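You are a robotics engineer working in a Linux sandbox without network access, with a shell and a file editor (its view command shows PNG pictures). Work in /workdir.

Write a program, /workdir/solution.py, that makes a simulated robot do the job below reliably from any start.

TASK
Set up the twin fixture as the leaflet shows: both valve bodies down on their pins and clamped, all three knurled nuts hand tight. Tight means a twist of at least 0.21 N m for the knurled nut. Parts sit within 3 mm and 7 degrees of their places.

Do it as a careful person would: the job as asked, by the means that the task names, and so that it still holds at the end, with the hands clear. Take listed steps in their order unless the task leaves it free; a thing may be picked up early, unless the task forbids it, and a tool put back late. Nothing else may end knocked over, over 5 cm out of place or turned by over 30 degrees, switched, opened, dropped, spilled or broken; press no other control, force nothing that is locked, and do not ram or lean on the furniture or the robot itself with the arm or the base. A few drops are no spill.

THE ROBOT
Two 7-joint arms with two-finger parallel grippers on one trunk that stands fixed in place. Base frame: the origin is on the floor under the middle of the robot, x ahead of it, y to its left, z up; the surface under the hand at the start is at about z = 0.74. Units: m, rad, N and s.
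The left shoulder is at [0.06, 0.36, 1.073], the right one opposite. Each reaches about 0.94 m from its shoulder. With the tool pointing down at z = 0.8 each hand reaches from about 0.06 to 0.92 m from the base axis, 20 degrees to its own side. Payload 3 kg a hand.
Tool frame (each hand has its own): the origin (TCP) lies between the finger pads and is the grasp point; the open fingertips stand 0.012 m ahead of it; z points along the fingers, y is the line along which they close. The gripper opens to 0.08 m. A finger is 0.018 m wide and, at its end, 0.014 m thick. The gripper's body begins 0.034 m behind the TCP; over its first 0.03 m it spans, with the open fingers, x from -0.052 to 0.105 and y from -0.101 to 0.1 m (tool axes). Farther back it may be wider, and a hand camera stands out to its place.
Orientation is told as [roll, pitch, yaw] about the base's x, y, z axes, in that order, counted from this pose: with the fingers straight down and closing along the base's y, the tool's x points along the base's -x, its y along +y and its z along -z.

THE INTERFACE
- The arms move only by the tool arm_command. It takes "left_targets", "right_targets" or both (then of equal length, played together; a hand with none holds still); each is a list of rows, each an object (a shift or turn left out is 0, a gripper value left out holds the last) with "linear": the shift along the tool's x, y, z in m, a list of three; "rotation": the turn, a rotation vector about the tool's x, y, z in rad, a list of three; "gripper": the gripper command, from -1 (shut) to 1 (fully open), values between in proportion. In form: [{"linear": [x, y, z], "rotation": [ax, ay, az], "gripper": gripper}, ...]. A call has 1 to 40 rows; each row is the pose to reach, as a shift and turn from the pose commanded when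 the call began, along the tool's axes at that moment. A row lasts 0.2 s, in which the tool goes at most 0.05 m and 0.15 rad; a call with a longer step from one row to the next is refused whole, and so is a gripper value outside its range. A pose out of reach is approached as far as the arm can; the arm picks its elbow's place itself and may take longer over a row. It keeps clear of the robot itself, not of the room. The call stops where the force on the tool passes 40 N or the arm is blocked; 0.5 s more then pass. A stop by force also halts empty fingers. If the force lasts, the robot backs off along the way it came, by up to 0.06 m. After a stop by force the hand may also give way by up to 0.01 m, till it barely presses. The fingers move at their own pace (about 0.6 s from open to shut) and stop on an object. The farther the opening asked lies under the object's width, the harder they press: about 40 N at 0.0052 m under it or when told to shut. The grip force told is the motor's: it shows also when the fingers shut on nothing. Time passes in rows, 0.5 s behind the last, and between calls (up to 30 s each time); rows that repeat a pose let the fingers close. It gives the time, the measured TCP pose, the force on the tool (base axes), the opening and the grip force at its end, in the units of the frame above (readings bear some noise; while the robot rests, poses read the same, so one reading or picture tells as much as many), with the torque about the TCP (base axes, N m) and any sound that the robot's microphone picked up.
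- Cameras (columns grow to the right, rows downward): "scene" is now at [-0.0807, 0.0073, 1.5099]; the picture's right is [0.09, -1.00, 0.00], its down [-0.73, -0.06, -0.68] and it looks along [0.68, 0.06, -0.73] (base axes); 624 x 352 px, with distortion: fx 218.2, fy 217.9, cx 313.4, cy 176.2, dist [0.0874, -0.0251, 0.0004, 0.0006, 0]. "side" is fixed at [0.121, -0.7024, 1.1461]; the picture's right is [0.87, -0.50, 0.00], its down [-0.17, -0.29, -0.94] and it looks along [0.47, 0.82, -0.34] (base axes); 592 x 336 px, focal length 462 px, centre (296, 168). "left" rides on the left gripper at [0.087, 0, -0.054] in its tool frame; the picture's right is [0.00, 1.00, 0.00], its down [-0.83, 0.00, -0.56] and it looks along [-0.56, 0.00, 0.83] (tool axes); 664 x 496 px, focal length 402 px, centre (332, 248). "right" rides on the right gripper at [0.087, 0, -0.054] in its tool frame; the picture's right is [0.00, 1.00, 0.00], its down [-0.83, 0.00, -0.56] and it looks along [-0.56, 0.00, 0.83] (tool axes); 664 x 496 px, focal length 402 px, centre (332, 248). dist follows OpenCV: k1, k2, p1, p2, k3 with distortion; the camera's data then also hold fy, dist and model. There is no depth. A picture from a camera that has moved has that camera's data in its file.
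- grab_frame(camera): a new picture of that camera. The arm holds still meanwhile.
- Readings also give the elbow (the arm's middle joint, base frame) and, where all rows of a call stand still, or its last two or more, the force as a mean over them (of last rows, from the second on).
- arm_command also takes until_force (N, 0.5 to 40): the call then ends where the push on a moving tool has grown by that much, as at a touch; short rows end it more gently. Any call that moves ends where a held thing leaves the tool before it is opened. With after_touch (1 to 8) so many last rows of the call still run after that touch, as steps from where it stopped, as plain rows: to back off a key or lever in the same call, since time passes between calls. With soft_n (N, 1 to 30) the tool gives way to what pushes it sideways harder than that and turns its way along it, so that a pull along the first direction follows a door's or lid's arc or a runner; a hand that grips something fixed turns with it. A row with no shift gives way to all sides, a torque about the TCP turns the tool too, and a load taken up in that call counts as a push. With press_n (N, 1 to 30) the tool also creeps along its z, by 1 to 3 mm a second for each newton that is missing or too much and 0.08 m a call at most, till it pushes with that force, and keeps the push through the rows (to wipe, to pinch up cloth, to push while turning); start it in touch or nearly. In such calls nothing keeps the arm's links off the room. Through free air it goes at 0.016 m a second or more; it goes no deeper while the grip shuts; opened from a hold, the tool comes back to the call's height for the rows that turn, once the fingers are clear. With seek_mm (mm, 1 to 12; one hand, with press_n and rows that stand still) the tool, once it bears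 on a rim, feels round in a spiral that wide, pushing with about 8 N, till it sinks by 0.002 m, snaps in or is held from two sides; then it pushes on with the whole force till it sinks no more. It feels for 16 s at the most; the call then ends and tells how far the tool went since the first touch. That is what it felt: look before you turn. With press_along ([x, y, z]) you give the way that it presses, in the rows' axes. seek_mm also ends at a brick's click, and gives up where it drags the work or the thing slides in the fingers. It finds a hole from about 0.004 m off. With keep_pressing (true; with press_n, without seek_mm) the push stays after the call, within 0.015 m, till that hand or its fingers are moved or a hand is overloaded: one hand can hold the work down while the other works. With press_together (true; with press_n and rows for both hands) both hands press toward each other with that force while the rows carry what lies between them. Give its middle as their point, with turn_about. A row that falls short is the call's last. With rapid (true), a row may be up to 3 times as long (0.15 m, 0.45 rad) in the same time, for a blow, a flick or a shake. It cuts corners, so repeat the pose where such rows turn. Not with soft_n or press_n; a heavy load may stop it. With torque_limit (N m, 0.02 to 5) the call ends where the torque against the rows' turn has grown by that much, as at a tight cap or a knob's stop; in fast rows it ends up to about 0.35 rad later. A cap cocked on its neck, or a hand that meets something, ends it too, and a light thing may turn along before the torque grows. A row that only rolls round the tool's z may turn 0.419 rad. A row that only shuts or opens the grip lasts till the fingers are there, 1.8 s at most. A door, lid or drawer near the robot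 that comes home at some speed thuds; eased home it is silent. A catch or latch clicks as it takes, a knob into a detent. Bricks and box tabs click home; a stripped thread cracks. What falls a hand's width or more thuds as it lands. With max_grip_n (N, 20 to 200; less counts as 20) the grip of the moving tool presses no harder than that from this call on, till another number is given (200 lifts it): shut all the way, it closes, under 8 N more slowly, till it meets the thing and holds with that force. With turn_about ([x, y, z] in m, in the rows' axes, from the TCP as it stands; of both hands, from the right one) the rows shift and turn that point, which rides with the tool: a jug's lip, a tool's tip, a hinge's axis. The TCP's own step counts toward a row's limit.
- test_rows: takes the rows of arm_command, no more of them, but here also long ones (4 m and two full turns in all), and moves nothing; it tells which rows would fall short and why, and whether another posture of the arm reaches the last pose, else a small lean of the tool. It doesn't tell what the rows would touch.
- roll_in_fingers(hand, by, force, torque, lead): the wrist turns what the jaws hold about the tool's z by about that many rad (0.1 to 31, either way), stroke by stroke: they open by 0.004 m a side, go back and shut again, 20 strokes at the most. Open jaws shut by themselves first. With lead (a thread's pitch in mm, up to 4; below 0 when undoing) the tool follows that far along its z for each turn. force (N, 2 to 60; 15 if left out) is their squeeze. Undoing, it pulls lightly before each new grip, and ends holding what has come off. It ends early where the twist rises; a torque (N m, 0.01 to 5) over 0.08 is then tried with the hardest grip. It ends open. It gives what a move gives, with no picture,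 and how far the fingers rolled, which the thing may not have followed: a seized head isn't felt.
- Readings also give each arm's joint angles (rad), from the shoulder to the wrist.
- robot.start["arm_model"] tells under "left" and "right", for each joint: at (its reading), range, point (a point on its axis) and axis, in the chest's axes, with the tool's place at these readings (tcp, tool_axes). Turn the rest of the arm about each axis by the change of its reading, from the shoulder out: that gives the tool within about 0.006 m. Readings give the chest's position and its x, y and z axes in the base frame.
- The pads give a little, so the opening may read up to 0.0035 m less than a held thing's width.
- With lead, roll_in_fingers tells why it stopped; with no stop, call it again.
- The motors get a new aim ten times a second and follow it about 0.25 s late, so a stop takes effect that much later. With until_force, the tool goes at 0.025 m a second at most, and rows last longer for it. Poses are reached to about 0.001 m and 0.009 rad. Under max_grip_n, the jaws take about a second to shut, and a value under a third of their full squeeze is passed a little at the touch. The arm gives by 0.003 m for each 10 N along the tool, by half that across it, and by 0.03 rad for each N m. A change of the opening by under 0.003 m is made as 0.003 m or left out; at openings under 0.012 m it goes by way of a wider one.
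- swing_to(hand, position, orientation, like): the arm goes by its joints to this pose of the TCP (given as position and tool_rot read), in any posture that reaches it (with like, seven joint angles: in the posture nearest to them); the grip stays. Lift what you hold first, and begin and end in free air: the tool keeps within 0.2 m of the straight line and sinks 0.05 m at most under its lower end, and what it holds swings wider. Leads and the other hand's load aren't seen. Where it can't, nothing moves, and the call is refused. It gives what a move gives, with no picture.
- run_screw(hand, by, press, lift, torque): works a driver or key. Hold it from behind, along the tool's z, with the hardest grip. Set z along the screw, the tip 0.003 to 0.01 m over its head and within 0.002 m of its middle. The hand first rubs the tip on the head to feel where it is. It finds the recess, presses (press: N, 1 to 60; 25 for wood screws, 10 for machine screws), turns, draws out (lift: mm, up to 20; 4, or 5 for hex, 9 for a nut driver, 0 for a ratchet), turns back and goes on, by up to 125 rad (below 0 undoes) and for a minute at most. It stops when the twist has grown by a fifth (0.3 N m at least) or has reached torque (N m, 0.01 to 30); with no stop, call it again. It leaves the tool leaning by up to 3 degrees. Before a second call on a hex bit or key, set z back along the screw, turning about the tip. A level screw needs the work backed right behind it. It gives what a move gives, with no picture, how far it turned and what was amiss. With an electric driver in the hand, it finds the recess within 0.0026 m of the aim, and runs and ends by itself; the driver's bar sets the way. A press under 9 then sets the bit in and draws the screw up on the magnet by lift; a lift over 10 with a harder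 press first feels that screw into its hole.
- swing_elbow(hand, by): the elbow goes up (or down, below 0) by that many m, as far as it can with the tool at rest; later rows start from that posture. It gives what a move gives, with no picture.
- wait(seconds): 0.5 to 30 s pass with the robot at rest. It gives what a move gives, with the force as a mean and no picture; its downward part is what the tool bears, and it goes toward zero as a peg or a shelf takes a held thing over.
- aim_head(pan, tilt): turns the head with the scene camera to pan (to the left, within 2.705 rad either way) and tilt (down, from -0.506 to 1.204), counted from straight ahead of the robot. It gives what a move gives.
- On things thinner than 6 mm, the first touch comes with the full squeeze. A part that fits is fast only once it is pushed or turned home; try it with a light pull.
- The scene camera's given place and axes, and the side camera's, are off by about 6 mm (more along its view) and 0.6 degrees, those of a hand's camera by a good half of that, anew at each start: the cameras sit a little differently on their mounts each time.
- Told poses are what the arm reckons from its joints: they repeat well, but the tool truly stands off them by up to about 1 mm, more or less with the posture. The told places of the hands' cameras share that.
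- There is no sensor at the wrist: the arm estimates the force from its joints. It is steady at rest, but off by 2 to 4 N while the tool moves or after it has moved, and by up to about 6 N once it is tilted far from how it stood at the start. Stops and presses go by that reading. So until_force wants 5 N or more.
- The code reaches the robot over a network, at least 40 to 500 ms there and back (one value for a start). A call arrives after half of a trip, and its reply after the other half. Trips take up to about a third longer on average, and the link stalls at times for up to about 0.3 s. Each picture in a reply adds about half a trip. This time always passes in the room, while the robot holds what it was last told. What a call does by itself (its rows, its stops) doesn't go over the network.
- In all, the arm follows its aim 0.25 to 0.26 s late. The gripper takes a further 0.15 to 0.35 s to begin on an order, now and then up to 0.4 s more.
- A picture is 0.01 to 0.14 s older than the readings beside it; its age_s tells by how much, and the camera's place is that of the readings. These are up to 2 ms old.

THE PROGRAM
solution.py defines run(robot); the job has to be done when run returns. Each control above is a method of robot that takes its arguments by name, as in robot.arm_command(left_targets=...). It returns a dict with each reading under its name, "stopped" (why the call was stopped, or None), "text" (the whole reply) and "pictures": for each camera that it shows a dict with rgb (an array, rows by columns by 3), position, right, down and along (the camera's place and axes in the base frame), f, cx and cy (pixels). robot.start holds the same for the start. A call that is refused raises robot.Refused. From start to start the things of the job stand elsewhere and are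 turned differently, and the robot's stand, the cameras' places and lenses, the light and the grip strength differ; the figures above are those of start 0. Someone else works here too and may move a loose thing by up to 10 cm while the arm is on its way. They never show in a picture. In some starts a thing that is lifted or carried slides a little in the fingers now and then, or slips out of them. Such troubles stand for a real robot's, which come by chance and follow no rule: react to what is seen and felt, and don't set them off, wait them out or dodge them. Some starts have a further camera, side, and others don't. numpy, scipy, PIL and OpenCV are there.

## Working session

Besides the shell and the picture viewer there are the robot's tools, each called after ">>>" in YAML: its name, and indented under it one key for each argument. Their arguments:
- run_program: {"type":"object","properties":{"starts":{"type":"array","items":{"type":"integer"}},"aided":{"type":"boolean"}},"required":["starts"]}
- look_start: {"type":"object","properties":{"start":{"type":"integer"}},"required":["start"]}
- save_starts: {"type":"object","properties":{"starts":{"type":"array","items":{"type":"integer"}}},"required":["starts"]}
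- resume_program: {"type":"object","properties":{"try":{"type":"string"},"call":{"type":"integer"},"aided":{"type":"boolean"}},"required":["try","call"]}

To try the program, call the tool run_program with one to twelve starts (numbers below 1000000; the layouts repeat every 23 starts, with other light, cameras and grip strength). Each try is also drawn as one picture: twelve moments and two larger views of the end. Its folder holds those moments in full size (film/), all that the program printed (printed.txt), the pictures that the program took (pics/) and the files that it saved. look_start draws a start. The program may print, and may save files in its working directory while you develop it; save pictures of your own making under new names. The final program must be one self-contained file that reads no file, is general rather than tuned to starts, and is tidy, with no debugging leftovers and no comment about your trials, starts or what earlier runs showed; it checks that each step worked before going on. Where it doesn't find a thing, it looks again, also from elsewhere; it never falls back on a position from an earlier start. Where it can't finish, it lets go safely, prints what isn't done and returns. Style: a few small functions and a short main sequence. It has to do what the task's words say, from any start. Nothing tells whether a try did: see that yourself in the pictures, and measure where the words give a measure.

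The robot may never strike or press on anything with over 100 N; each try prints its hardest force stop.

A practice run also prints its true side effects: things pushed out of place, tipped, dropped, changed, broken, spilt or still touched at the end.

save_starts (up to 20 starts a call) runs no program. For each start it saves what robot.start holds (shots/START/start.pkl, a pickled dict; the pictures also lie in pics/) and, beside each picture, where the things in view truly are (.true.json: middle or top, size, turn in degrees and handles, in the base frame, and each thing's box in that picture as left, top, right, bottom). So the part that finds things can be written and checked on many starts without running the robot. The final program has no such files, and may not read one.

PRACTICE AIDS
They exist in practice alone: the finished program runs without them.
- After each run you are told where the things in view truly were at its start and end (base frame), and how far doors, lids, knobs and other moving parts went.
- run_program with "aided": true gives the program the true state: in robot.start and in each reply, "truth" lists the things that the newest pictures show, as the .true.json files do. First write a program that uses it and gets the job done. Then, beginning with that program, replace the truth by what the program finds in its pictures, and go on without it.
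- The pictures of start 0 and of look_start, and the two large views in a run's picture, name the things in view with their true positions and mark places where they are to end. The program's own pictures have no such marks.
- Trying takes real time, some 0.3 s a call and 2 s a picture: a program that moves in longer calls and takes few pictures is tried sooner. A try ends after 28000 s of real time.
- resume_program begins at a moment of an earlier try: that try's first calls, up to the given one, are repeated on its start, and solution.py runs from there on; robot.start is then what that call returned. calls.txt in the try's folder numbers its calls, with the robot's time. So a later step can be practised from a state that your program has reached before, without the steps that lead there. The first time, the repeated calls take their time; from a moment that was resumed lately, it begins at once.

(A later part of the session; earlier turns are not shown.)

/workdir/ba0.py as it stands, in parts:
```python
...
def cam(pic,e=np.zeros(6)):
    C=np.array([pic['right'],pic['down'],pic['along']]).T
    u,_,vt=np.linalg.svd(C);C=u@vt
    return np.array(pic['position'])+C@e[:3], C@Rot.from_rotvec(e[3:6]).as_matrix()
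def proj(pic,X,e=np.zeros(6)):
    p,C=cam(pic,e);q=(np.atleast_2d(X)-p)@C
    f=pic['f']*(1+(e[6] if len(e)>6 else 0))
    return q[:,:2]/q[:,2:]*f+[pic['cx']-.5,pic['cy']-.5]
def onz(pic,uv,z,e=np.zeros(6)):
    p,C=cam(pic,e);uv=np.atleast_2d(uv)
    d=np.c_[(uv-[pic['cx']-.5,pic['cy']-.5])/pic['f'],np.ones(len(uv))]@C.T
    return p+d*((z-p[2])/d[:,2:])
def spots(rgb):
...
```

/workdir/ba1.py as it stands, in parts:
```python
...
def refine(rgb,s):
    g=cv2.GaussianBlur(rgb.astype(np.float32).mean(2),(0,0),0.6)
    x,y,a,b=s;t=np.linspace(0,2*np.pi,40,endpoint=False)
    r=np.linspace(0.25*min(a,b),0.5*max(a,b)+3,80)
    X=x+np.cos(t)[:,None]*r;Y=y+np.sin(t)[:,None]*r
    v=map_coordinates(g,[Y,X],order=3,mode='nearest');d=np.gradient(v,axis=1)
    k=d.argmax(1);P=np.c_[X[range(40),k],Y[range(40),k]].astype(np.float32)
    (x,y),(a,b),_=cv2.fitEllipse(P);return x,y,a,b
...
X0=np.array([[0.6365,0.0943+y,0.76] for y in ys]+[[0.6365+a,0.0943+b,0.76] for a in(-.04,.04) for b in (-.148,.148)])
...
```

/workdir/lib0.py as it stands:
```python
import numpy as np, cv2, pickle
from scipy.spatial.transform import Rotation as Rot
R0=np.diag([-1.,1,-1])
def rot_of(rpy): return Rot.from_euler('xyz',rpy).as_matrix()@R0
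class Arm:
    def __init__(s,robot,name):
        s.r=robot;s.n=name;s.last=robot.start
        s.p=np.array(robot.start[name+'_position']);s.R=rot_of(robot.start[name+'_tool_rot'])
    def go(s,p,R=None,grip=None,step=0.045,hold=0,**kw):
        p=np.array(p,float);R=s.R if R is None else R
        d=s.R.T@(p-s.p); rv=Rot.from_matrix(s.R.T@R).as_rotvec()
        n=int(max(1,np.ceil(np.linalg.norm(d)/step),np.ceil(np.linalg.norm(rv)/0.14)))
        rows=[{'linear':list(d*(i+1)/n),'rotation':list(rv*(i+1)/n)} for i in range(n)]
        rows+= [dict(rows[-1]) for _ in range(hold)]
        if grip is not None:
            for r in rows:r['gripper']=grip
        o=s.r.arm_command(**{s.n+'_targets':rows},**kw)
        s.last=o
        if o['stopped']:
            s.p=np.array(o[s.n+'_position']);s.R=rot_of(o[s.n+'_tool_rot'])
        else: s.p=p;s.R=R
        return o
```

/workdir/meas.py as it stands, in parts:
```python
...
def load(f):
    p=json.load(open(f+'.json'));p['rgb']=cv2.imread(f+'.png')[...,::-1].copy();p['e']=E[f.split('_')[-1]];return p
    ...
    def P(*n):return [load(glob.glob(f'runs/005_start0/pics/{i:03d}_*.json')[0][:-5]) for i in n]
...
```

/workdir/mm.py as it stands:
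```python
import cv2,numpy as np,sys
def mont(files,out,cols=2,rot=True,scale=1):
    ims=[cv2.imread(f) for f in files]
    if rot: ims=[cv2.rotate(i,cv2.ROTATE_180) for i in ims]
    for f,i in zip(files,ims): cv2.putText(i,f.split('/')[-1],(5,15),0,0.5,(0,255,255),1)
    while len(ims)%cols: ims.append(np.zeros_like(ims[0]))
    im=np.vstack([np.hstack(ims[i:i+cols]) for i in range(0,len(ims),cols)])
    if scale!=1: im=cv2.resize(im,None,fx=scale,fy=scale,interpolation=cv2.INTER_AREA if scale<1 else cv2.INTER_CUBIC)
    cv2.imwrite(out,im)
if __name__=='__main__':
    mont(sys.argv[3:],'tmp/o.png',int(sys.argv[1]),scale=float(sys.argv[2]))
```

View /workdir/tmp/o.png

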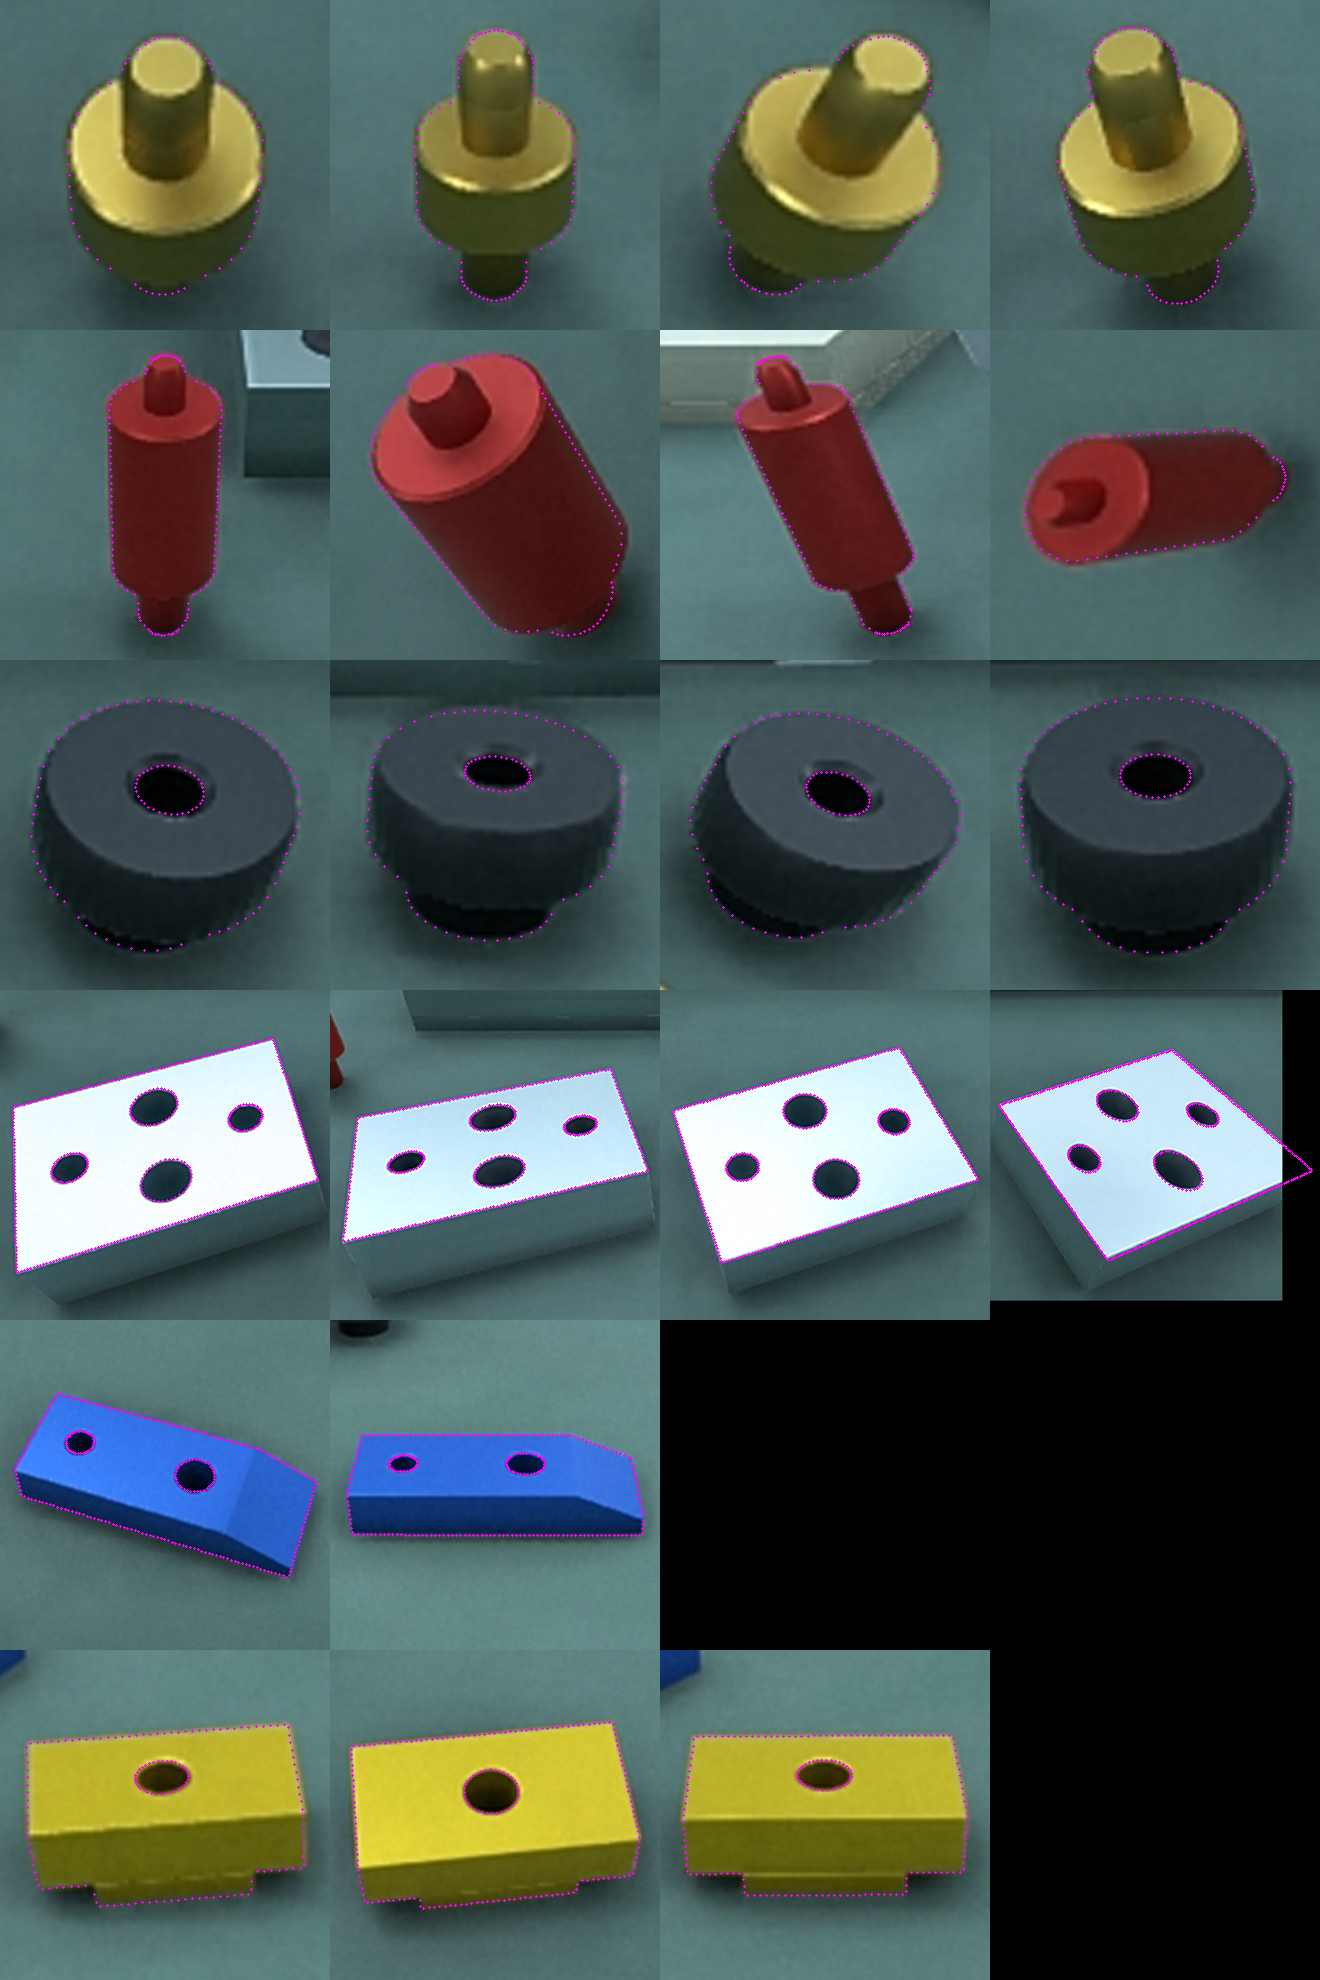

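View /workdir/tmp/o1.png

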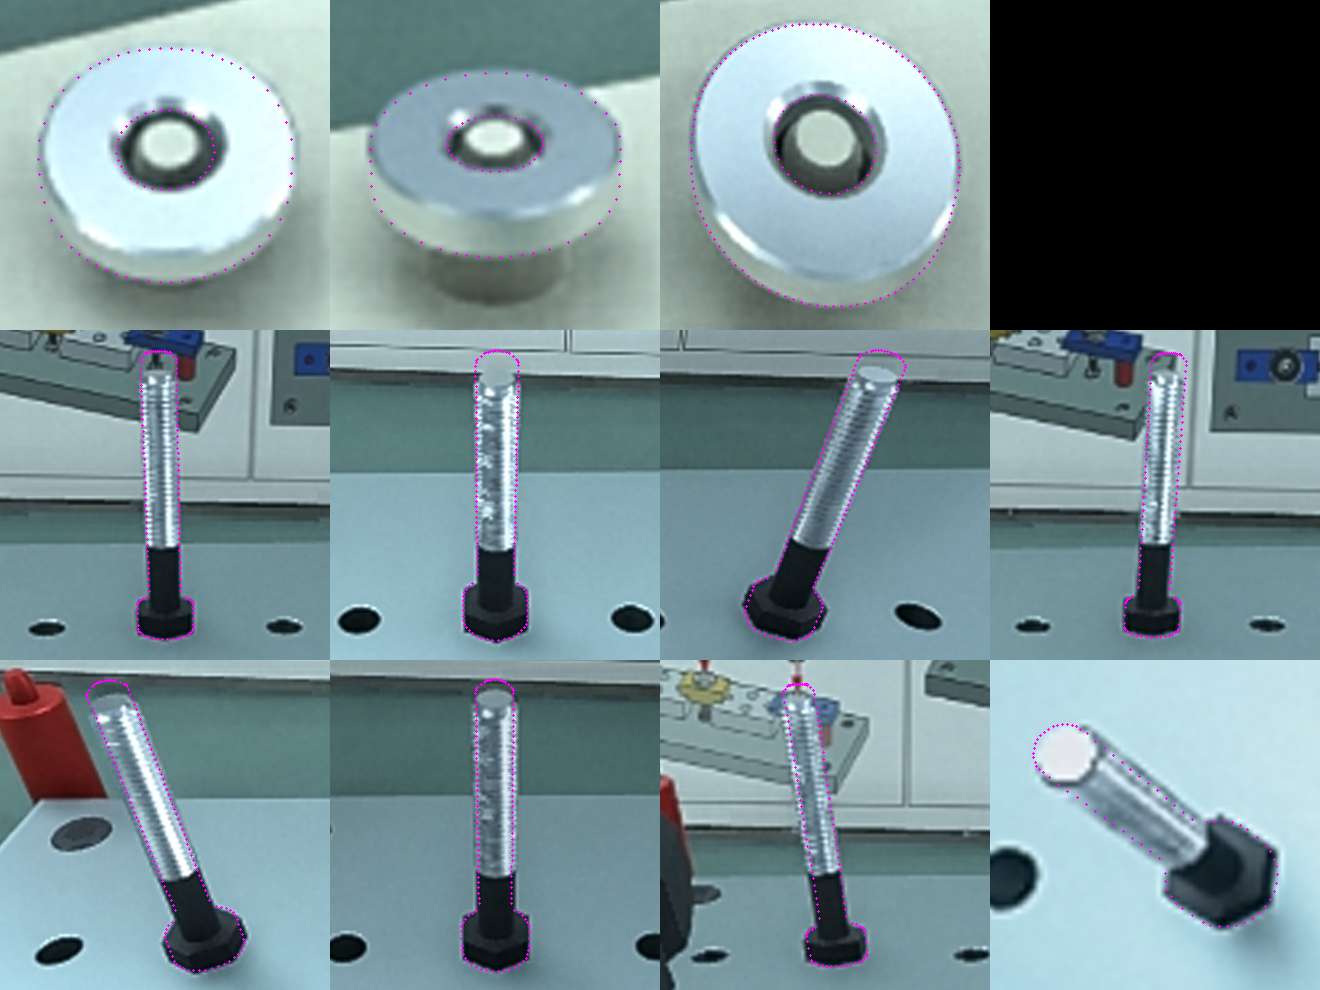

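```bash
cd /workdir
cat > t1.py <<'E'
from ba0 import *
import json
ys=np.array([-.134,-.072,-.028,.028,.072,.134])
M=np.array([[0,y] for y in ys]+[[a,b] for a in(-.04,.04) for b in (-.148,.148)])
def find_plate(pic):
    s=spots(pic['rgb']);P=onz(pic,s[:,:2],0.76)[:,:2];best=(0,None)
    for i in range(len(P)):
      for j in range(len(P)):
        d=P[j]-P[i];l=np.linalg.norm(d)
        if d[1]<=0.8*l:continue
        for a in range(6):
          for b in range(a+1,6):
            if abs(ys[b]-ys[a]-l)<0.005:
                u=d/l;R=np.array([[u[1],u[0]],[-u[0],u[1]]]);c=(P[i]+P[j])/2-u*(ys[a]+ys[b])/2
                n=(np.linalg.norm((M@R.T+c)[:,None]-P,axis=2).min(1)<0.004).sum()
                if n>best[0]:best=(n,c,np.degrees(np.arctan2(-u[0],u[1])))
    return best
for s in range(23):
    d=pickle.load(open(f'shots/{s}/start.pkl','rb'))
    b=max((find_plate(d['pictures'][c]) for c in('left','right')),key=lambda b:b[0])
    T={}
    for c in ('scene','left','right','side'):
        for t in json.load(open(f'shots/{s}/pics/000_{c}.true.json'))['things']:T[tuple(t['centre'])]=t
    far=[(t['name'][:5],round(r,3)) for p,t in T.items() for r in [min(np.hypot(p[0]-.06,p[1]-y) for y in(.36,-.36))] if r>0.77]
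    print(s,b[0],b[1].round(3),round(b[2],1),'L',round(np.hypot(b[1][0]-.06,b[1][1]-.134-.36),2),'R',round(np.hypot(b[1][0]-.06,b[1][1]+.104+.36),2),set(t['foot_top_z'][0] for t in T.values() if t['name'][0]=='v'),[(a,float(b)) for a,b in far],d['chest position'][2])
E
python3 t1.py
```

```text
0 10 [0.637 0.093] 0.4 L 0.7 R 0.8 {0.74} [('strap', 0.865), ('bridg', 0.778)] 1.073
1 8 [ 0.69  -0.003] -0.2 L 0.8 R 0.78 {0.74} [('heel ', 0.82)] 1.0729
2 10 [ 0.589 -0.056] 0.1 L 0.76 R 0.67 {0.74} [] 1.0731
3 9 [0.591 0.199] 0.3 L 0.61 R 0.85 {0.74} [('thick', 0.778)] 1.0729
4 9 [0.639 0.052] -0.1 L 0.73 R 0.78 {0.74} [('locat', 0.771)] 1.073
5 9 [0.642 0.047] 0.0 L 0.73 R 0.77 {0.74} [('locat', 0.793), ('thick', 0.774)] 1.073
6 9 [0.636 0.003] -0.2 L 0.76 R 0.74 {0.74} [] 1.0732
7 7 [0.639 0.151] -0.5 L 0.67 R 0.84 {0.74} [('thick', 0.779)] 1.0731
8 6 [0.594 0.053] 0.1 L 0.69 R 0.74 {0.74} [] 1.0729
9 8 [0.694 0.053] -0.0 L 0.77 R 0.82 {0.74} [('locat', 0.792), ('bridg', 0.796), ('knurl', 0.779)] 1.073
10 9 [0.543 0.   ] -0.1 L 0.69 R 0.67 {0.74} [] 1.073
11 10 [0.688 0.101] -0.3 L 0.74 R 0.84 {0.74} [('locat', 0.805), ('thick', 0.807), ('thick', 0.787), ('thick', 0.771)] 1.0732
12 4 [0.537 0.048] 0.4 L 0.65 R 0.7 {0.74} [] 1.0729
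13 7 [0.587 0.003] 0.1 L 0.72 R 0.7 {0.74} [('knurl', 0.789)] 1.0731
14 9 [0.641 0.149] -0.2 L 0.68 R 0.84 {0.74} [('strap', 0.773), ('heel ', 0.863)] 1.0733
15 9 [0.591 0.049] -0.2 L 0.69 R 0.74 {0.74} [] 1.0731
16 7 [ 0.74 -0.05] -0.3 L 0.87 R 0.8 {0.74} [('locat', 0.891), ('heel ', 0.776), ('thick', 0.78), ('knurl', 0.827)] 1.0731
17 9 [ 0.735 -0.047] 0.4 L 0.87 R 0.79 {0.74} [('locat', 0.82), ('locat', 0.842), ('locat', 0.837)] 1.0728
18 9 [ 0.641 -0.001] 0.3 L 0.76 R 0.74 {0.74} [('heel ', 0.81)] 1.073
19 10 [0.688 0.104] 0.4 L 0.74 R 0.85 {0.74} [('locat', 0.787), ('strap', 0.777)] 1.073
20 7 [0.639 0.   ] -0.0 L 0.76 R 0.74 {0.74} [] 1.0731
21 9 [ 0.74  -0.051] -0.2 L 0.87 R 0.8 {0.74} [('locat', 0.816), ('locat', 0.853), ('thick', 0.789), ('thick', 0.787), ('thick', 0.789)] 1.0731
22 9 [0.588 0.   ] -0.5 L 0.72 R 0.7 {0.74} [] 1.0729
```

```bash
cd /workdir; cat > t2.py <<'E'
from ba0 import *
from lib0 import rot_of
np.set_printoptions(suppress=True,linewidth=160,precision=4)
L=pickle.load(open('runs/006_start0/cal.pkl','rb'))
for n,o,pic in L[::2]:
    R=rot_of(o[n+'_tool_rot']);p,C=cam(pic)
    print(n,R.T@(p-o[n+'_position']),R.T@C[:,2],R.T@C[:,0],pic['age_s'],o[n+'_force'])
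for s in range(0,23,3):
    o=pickle.load(open(f'shots/{s}/start.pkl','rb'))
    for n in('left','right'):
        pic=o['pictures'][n];R=rot_of(o[n+'_tool_rot']);p,C=cam(pic)
        print(s,n,R.T@(p-o[n+'_position']),R.T@C[:,2],R.T@C[:,0],pic['f'],pic['cx'],pic['cy'],pic['rgb'].shape,'dist' in pic)
E
python3 t2.py
```

```text
left [ 0.0863 -0.0004 -0.0537] [-0.562  -0.0001  0.8271] [0.0004 1.     0.0004] 0.024 [-0.9, -0.3, 0.2]
left [ 0.0862 -0.0007 -0.0536] [-0.5629  0.0006  0.8265] [ 0.001  1.    -0.   ] 0.02 [0.5, 0.3, -1.4]
left [ 0.0861 -0.0001 -0.0536] [-0.5635 -0.0004  0.8261] [0.0001 1.     0.0006] 0.044 [-1.0, 0.5, -0.3]
left [ 0.0865  0.0006 -0.0538] [-0.5621  0.0009  0.8271] [ 0.0005  1.     -0.0007] 0.028 [-1.1, 1.3, 0.0]
left [ 0.0865 -0.0006 -0.054 ] [-0.563   0.0008  0.8265] [ 0.0004  1.     -0.0008] 0.036 [-1.6, 0.1, -0.1]
right [ 0.0872 -0.0007 -0.0539] [-0.5616  0.0008  0.8274] [0.0018 1.     0.0002] 0.033 [0.2, -0.7, -0.5]
right [ 0.0871  0.0009 -0.0538] [-0.5627 -0.0011  0.8266] [-0.0004  1.      0.0011] 0.015 [-0.8, 0.4, -1.4]
right [ 0.0864 -0.0006 -0.054 ] [-0.5629  0.0009  0.8265] [0.0016 1.     0.0001] 0.015 [-0.5, -1.5, -0.5]
right [ 0.0872 -0.0003 -0.0538] [-0.5622 -0.0013  0.827 ] [-0.001   1.      0.0009] 0.022 [0.5, -0.7, -1.4]
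0 left [ 0.0863 -0.0004 -0.0536] [-0.5628 -0.0003  0.8266] [-0.      1.      0.0004] 401.5 332.0 248.0 (496, 664, 3) False
0 right [ 0.0873 -0.0002 -0.0538] [-0.5619 -0.0007  0.8272] [-0.0003  1.      0.0007] 401.5 332.0 248.0 (496, 664, 3) False
3 left [ 0.0871  0.0001 -0.0536] [-0.5614 -0.0004  0.8275] [0.0021 1.     0.0018] 401.5 332.0 248.0 (496, 664, 3) False
3 right [ 0.086   0.0008 -0.054 ] [-0.5612 -0.0014  0.8277] [0.0011 1.     0.0024] 401.5 332.0 248.0 (496, 664, 3) False
6 left [ 0.0864 -0.0006 -0.0539] [-0.5625 -0.0007  0.8268] [0.0005 1.     0.0012] 401.5 332.0 248.0 (496, 664, 3) False
6 right [ 0.0873  0.0003 -0.054 ] [-0.5635 -0.0012  0.8261] [-0.0003  1.      0.0013] 401.5 332.0 248.0 (496, 664, 3) False
9 left [ 0.0873  0.0003 -0.0538] [-0.5611  0.0021  0.8277] [ 0.0019  1.     -0.0012] 401.5 332.0 248.0 (496, 664, 3) False
9 right [ 0.086   0.0006 -0.0543] [-0.5619  0.0014  0.8272] [ 0.0017  1.     -0.0006] 401.5 332.0 248.0 (496, 664, 3) False
12 left [ 0.086  -0.0003 -0.0535] [-0.563   0.0009  0.8264] [0.0018 1.     0.0002] 401.5 332.0 248.0 (496, 664, 3) False
12 right [ 0.0876 -0.0004 -0.0539] [-0.5634  0.0004  0.8262] [0.0016 1.     0.0006] 401.5 332.0 248.0 (496, 664, 3) False
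15 left [ 0.087   0.0003 -0.0537] [-0.5618 -0.0003  0.8273] [-0.      1.      0.0004] 401.5 332.0 248.0 (496, 664, 3) False
15 right [ 0.0859  0.0006 -0.054 ] [-0.5618 -0.001   0.8273] [0.0001 1.     0.0013] 401.5 332.0 248.0 (496, 664, 3) False
18 left [ 0.0869  0.0004 -0.0537] [-0.5619  0.0001  0.8272] [-0.0005  1.     -0.0004] 401.5 332.0 248.0 (496, 664, 3) False
18 right [ 0.0861  0.0006 -0.0541] [-0.5619 -0.0002  0.8272] [-0.0004  1.     -0.    ] 401.5 332.0 248.0 (496, 664, 3) False
21 left [ 0.0871  0.0002 -0.0534] [-0.5632  0.0003  0.8263] [-0.0006  1.     -0.0007] 401.5 332.0 248.0 (496, 664, 3) False
21 right [ 0.0864  0.0007 -0.0542] [-0.5627  0.0004  0.8267] [-0.0002  1.     -0.0006] 401.5 332.0 248.0 (496, 664, 3) False
```

```bash
cd /workdir; cat > t3.py <<'E'
exec(open('ba1.py').read().split('E={}')[0])
from lib0 import rot_of
M=np.array([[0,y,0] for y in ys]+[[a,b,0] for a in(-.04,.04) for b in (-.148,.148)])
N=np.array([[0,1,0],[-.8268,0,-.5625],[-.5625,0,.8268]]).T
for arm in('left','right'):
  for mode in (0,1):
    obs=[]
    for n,o,pic in L:
        if n!=arm:continue
        pic=dict(pic);p,C=cam(pic);R=C@N.T
        tcp=p-R@[.0867,0,-.0538]
        if mode:
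            print(((tcp-o[n+'_position'])*1e3).round(2),(Rot.from_matrix(R@rot_of(o[n+'_tool_rot']).T).as_rotvec()*1e3).round(1))
            pic['position']=o[n+'_position']+R@[.0867,0,-.0538]
        s=spots(pic['rgb']);P=onz(pic,s[:,:2],0.76)
        for i,x in enumerate(X0):
            d=np.linalg.norm(P-x,axis=1)
            if d.min()<0.009:obs.append((pic,i,refine(pic['rgb'],s[d.argmin()])))
    def res(v):
        X=M@Rot.from_rotvec(v[9:12]).as_matrix().T+v[6:9]
        return np.concatenate([proj(p,X[i],v[:6])[0]-s[:2] for p,i,s in obs])
    r=least_squares(res,np.r_[np.zeros(6),X0.mean(0),0,0,0],loss='soft_l1',f_scale=0.3,x_scale=1e-3)
    print(arm,mode,(r.x*1000).round(2),np.median(abs(r.fun)),np.std(r.fun))
E
python3 t3.py
```

```text
left 0 [  2.6    4.23  -0.37   1.67   8.58   0.41 640.77  99.61 759.99  -1.43   0.04   3.  ] 0.10560023743609293 0.17946300757399583
[ 0.34 -0.39 -0.22] [-0.2  0.6  0.5]
[ 0.55 -0.49 -0.34] [-0.   0.7  0.4]
[ 0.83 -0.14 -0.13] [ 0.4 -0.4  1. ]
[ 0.41 -0.29 -0.5 ] [-1.2 -1.4  1.6]
[ 0.38 -0.51 -0.06] [-1.3 -0.6  0.1]
[ 0.52 -0.57 -0.21] [ 0.  -0.5  0.1]
[ 0.39 -0.56 -0.07] [-0.1 -0.9  0.5]
[ 0.38  0.1  -0.45] [-0.  -0.4  1.1]
[ 0.27 -0.53  0.18] [ 0.8 -0.6  0.3]
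left 1 [  2.57   4.58  -0.29   2.15   7.93   7.6  640.46  99.77 760.28   1.63   0.55  -3.61] 0.16205789238129853 0.26562503749566146
right 0 [ -0.87   1.14  -1.47   3.88   1.64   0.47 639.31  99.39 760.12   0.26   0.67  -2.56] 0.1561156701056916 0.2352021122445058
[-0.51 -0.19  0.05] [ 0.7 -1.6 -0.7]
[-0.53 -0.61 -0.02] [-0.2  1.   1.8]
[-0.49 -0.36  0.04] [-0.3 -0.4  1.6]
[-0.81 -0.36  0.1 ] [ 0.2 -1.1 -0.3]
[-0.61 -0.4   0.17] [-0.7 -1.2  0.3]
[-0.4  -0.36  0.17] [-0.4 -0.1  1.6]
[-0.44 -0.46  0.32] [-0.8  0.9  0.1]
[-0.49 -0.44 -0.  ] [-1.   0.4 -0.9]
right 1 [ -0.82   0.95  -1.15   3.69   1.84  -2.08 639.91  99.88 759.66  -0.44   0.52  -0.12] 0.13301031600224178 0.20976237580157917
```

```bash
cd /workdir; cat lib0.py ba0.py | sed '/^if __name__/,$d' > solution.py; cat >> solution.py <<'E'
ys=np.array([-.134,-.072,-.028,.028,.072,.134])
M=np.array([[0,y] for y in ys]+[[a,b] for a in(-.04,.04) for b in (-.148,.148)])
def find_plate(pic):
    s=spots(pic['rgb']);P=onz(pic,s[:,:2],0.76)[:,:2];best=(0,None)
    for i in range(len(P)):
      for j in range(len(P)):
        d=P[j]-P[i];l=np.linalg.norm(d)
        if d[1]<=0.8*l:continue
        for a in range(6):
          for b in range(a+1,6):
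            if abs(ys[b]-ys[a]-l)<0.005:
                u=d/l;R=np.array([[u[1],u[0]],[-u[0],u[1]]]);c=(P[i]+P[j])/2-u*(ys[a]+ys[b])/2
                n=(np.linalg.norm((M@R.T+c)[:,None]-P,axis=2).min(1)<0.004).sum()
                if n>best[0]:best=(n,c,np.degrees(np.arctan2(-u[0],u[1])))
    return best
SH={'left':np.array([.06,.36,1.073]),'right':np.array([.06,-.36,1.073])}
def stretch(n,p,R):
    z=R[:,2];v=SH[n]-(p-0.207*z);a=v@z
    return np.hypot(a,np.linalg.norm(v-a*z)-0.088)
def rows(A,p,R,n):
    d=A.R.T@(p-A.p); rv=Rot.from_matrix(A.R.T@R).as_rotvec()
    return [{'linear':list(d*min(1,(i+1)/n)),'rotation':list(rv*min(1,(i+1)/n))} for i in range(n+1)]
def both(robot,L,Rr,pl,pr,R):
    n=int(max(np.ceil(max(np.linalg.norm(pl-L.p),np.linalg.norm(pr-Rr.p))/0.045),3))
    o=robot.arm_command(left_targets=rows(L,pl,R,n),right_targets=rows(Rr,pr,R,n))
    L.p,Rr.p,L.R,Rr.R=pl,pr,R,R
    if o['stopped']:print(o['stopped'])
    return o
LOG=[]
def snap(robot,n,o,tag):
    f=robot.grab_frame(camera=n)['pictures'][n]
    LOG.append((n,tag,{k:v for k,v in o.items() if k!='pictures'},f));return f
def run(robot):
    L=Arm(robot,'left');Rr=Arm(robot,'right');pics=[]
    for x,pit,yl,yr in ((0.47,0.3,0.16,-0.42),(0.70,0.2,0.18,-0.42),(0.70,0.2,0.48,-0.14),(0.47,0.3,0.50,-0.12)):
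        o=both(robot,L,Rr,np.array([x,yl,1.1]),np.array([x,yr,1.1]),rot_of([0,pit,0]))
        pics+=[snap(robot,'left',o,'survey'),snap(robot,'right',o,'survey')]
    b=max((find_plate(p) for p in pics),key=lambda b:b[0]);print(b)
    for A,sg in((Rr,-1),(L,1)):
        for d,pit,yaw in ((0.26,-0.35,0),(0.26,0.05,0.8*sg),(0.27,0.3,-0.3*sg),(0.27,0.05,-1.5*sg)):
            R=rot_of([0,pit,yaw]);p=np.r_[b[1],0.76]+[0,0.03*sg,0]-R@np.array([-0.5628,0,0.8266])*d-R@np.array([0.087,0,-0.054])
            while stretch(A.n,p,R)>0.69:
                v=SH[A.n]-p;v[2]=0;p=p+0.005*v/np.linalg.norm(v)
            o=A.go(p,R,hold=1)
            if o['stopped']:print(o['stopped'])
            snap(robot,A.n,o,'cal')
        if A is Rr:A.go([0.40,-0.42,1.08],rot_of([0,0,0]))
    pickle.dump(LOG,open('log.pkl','wb'))
E
```

```text
(no output)
```

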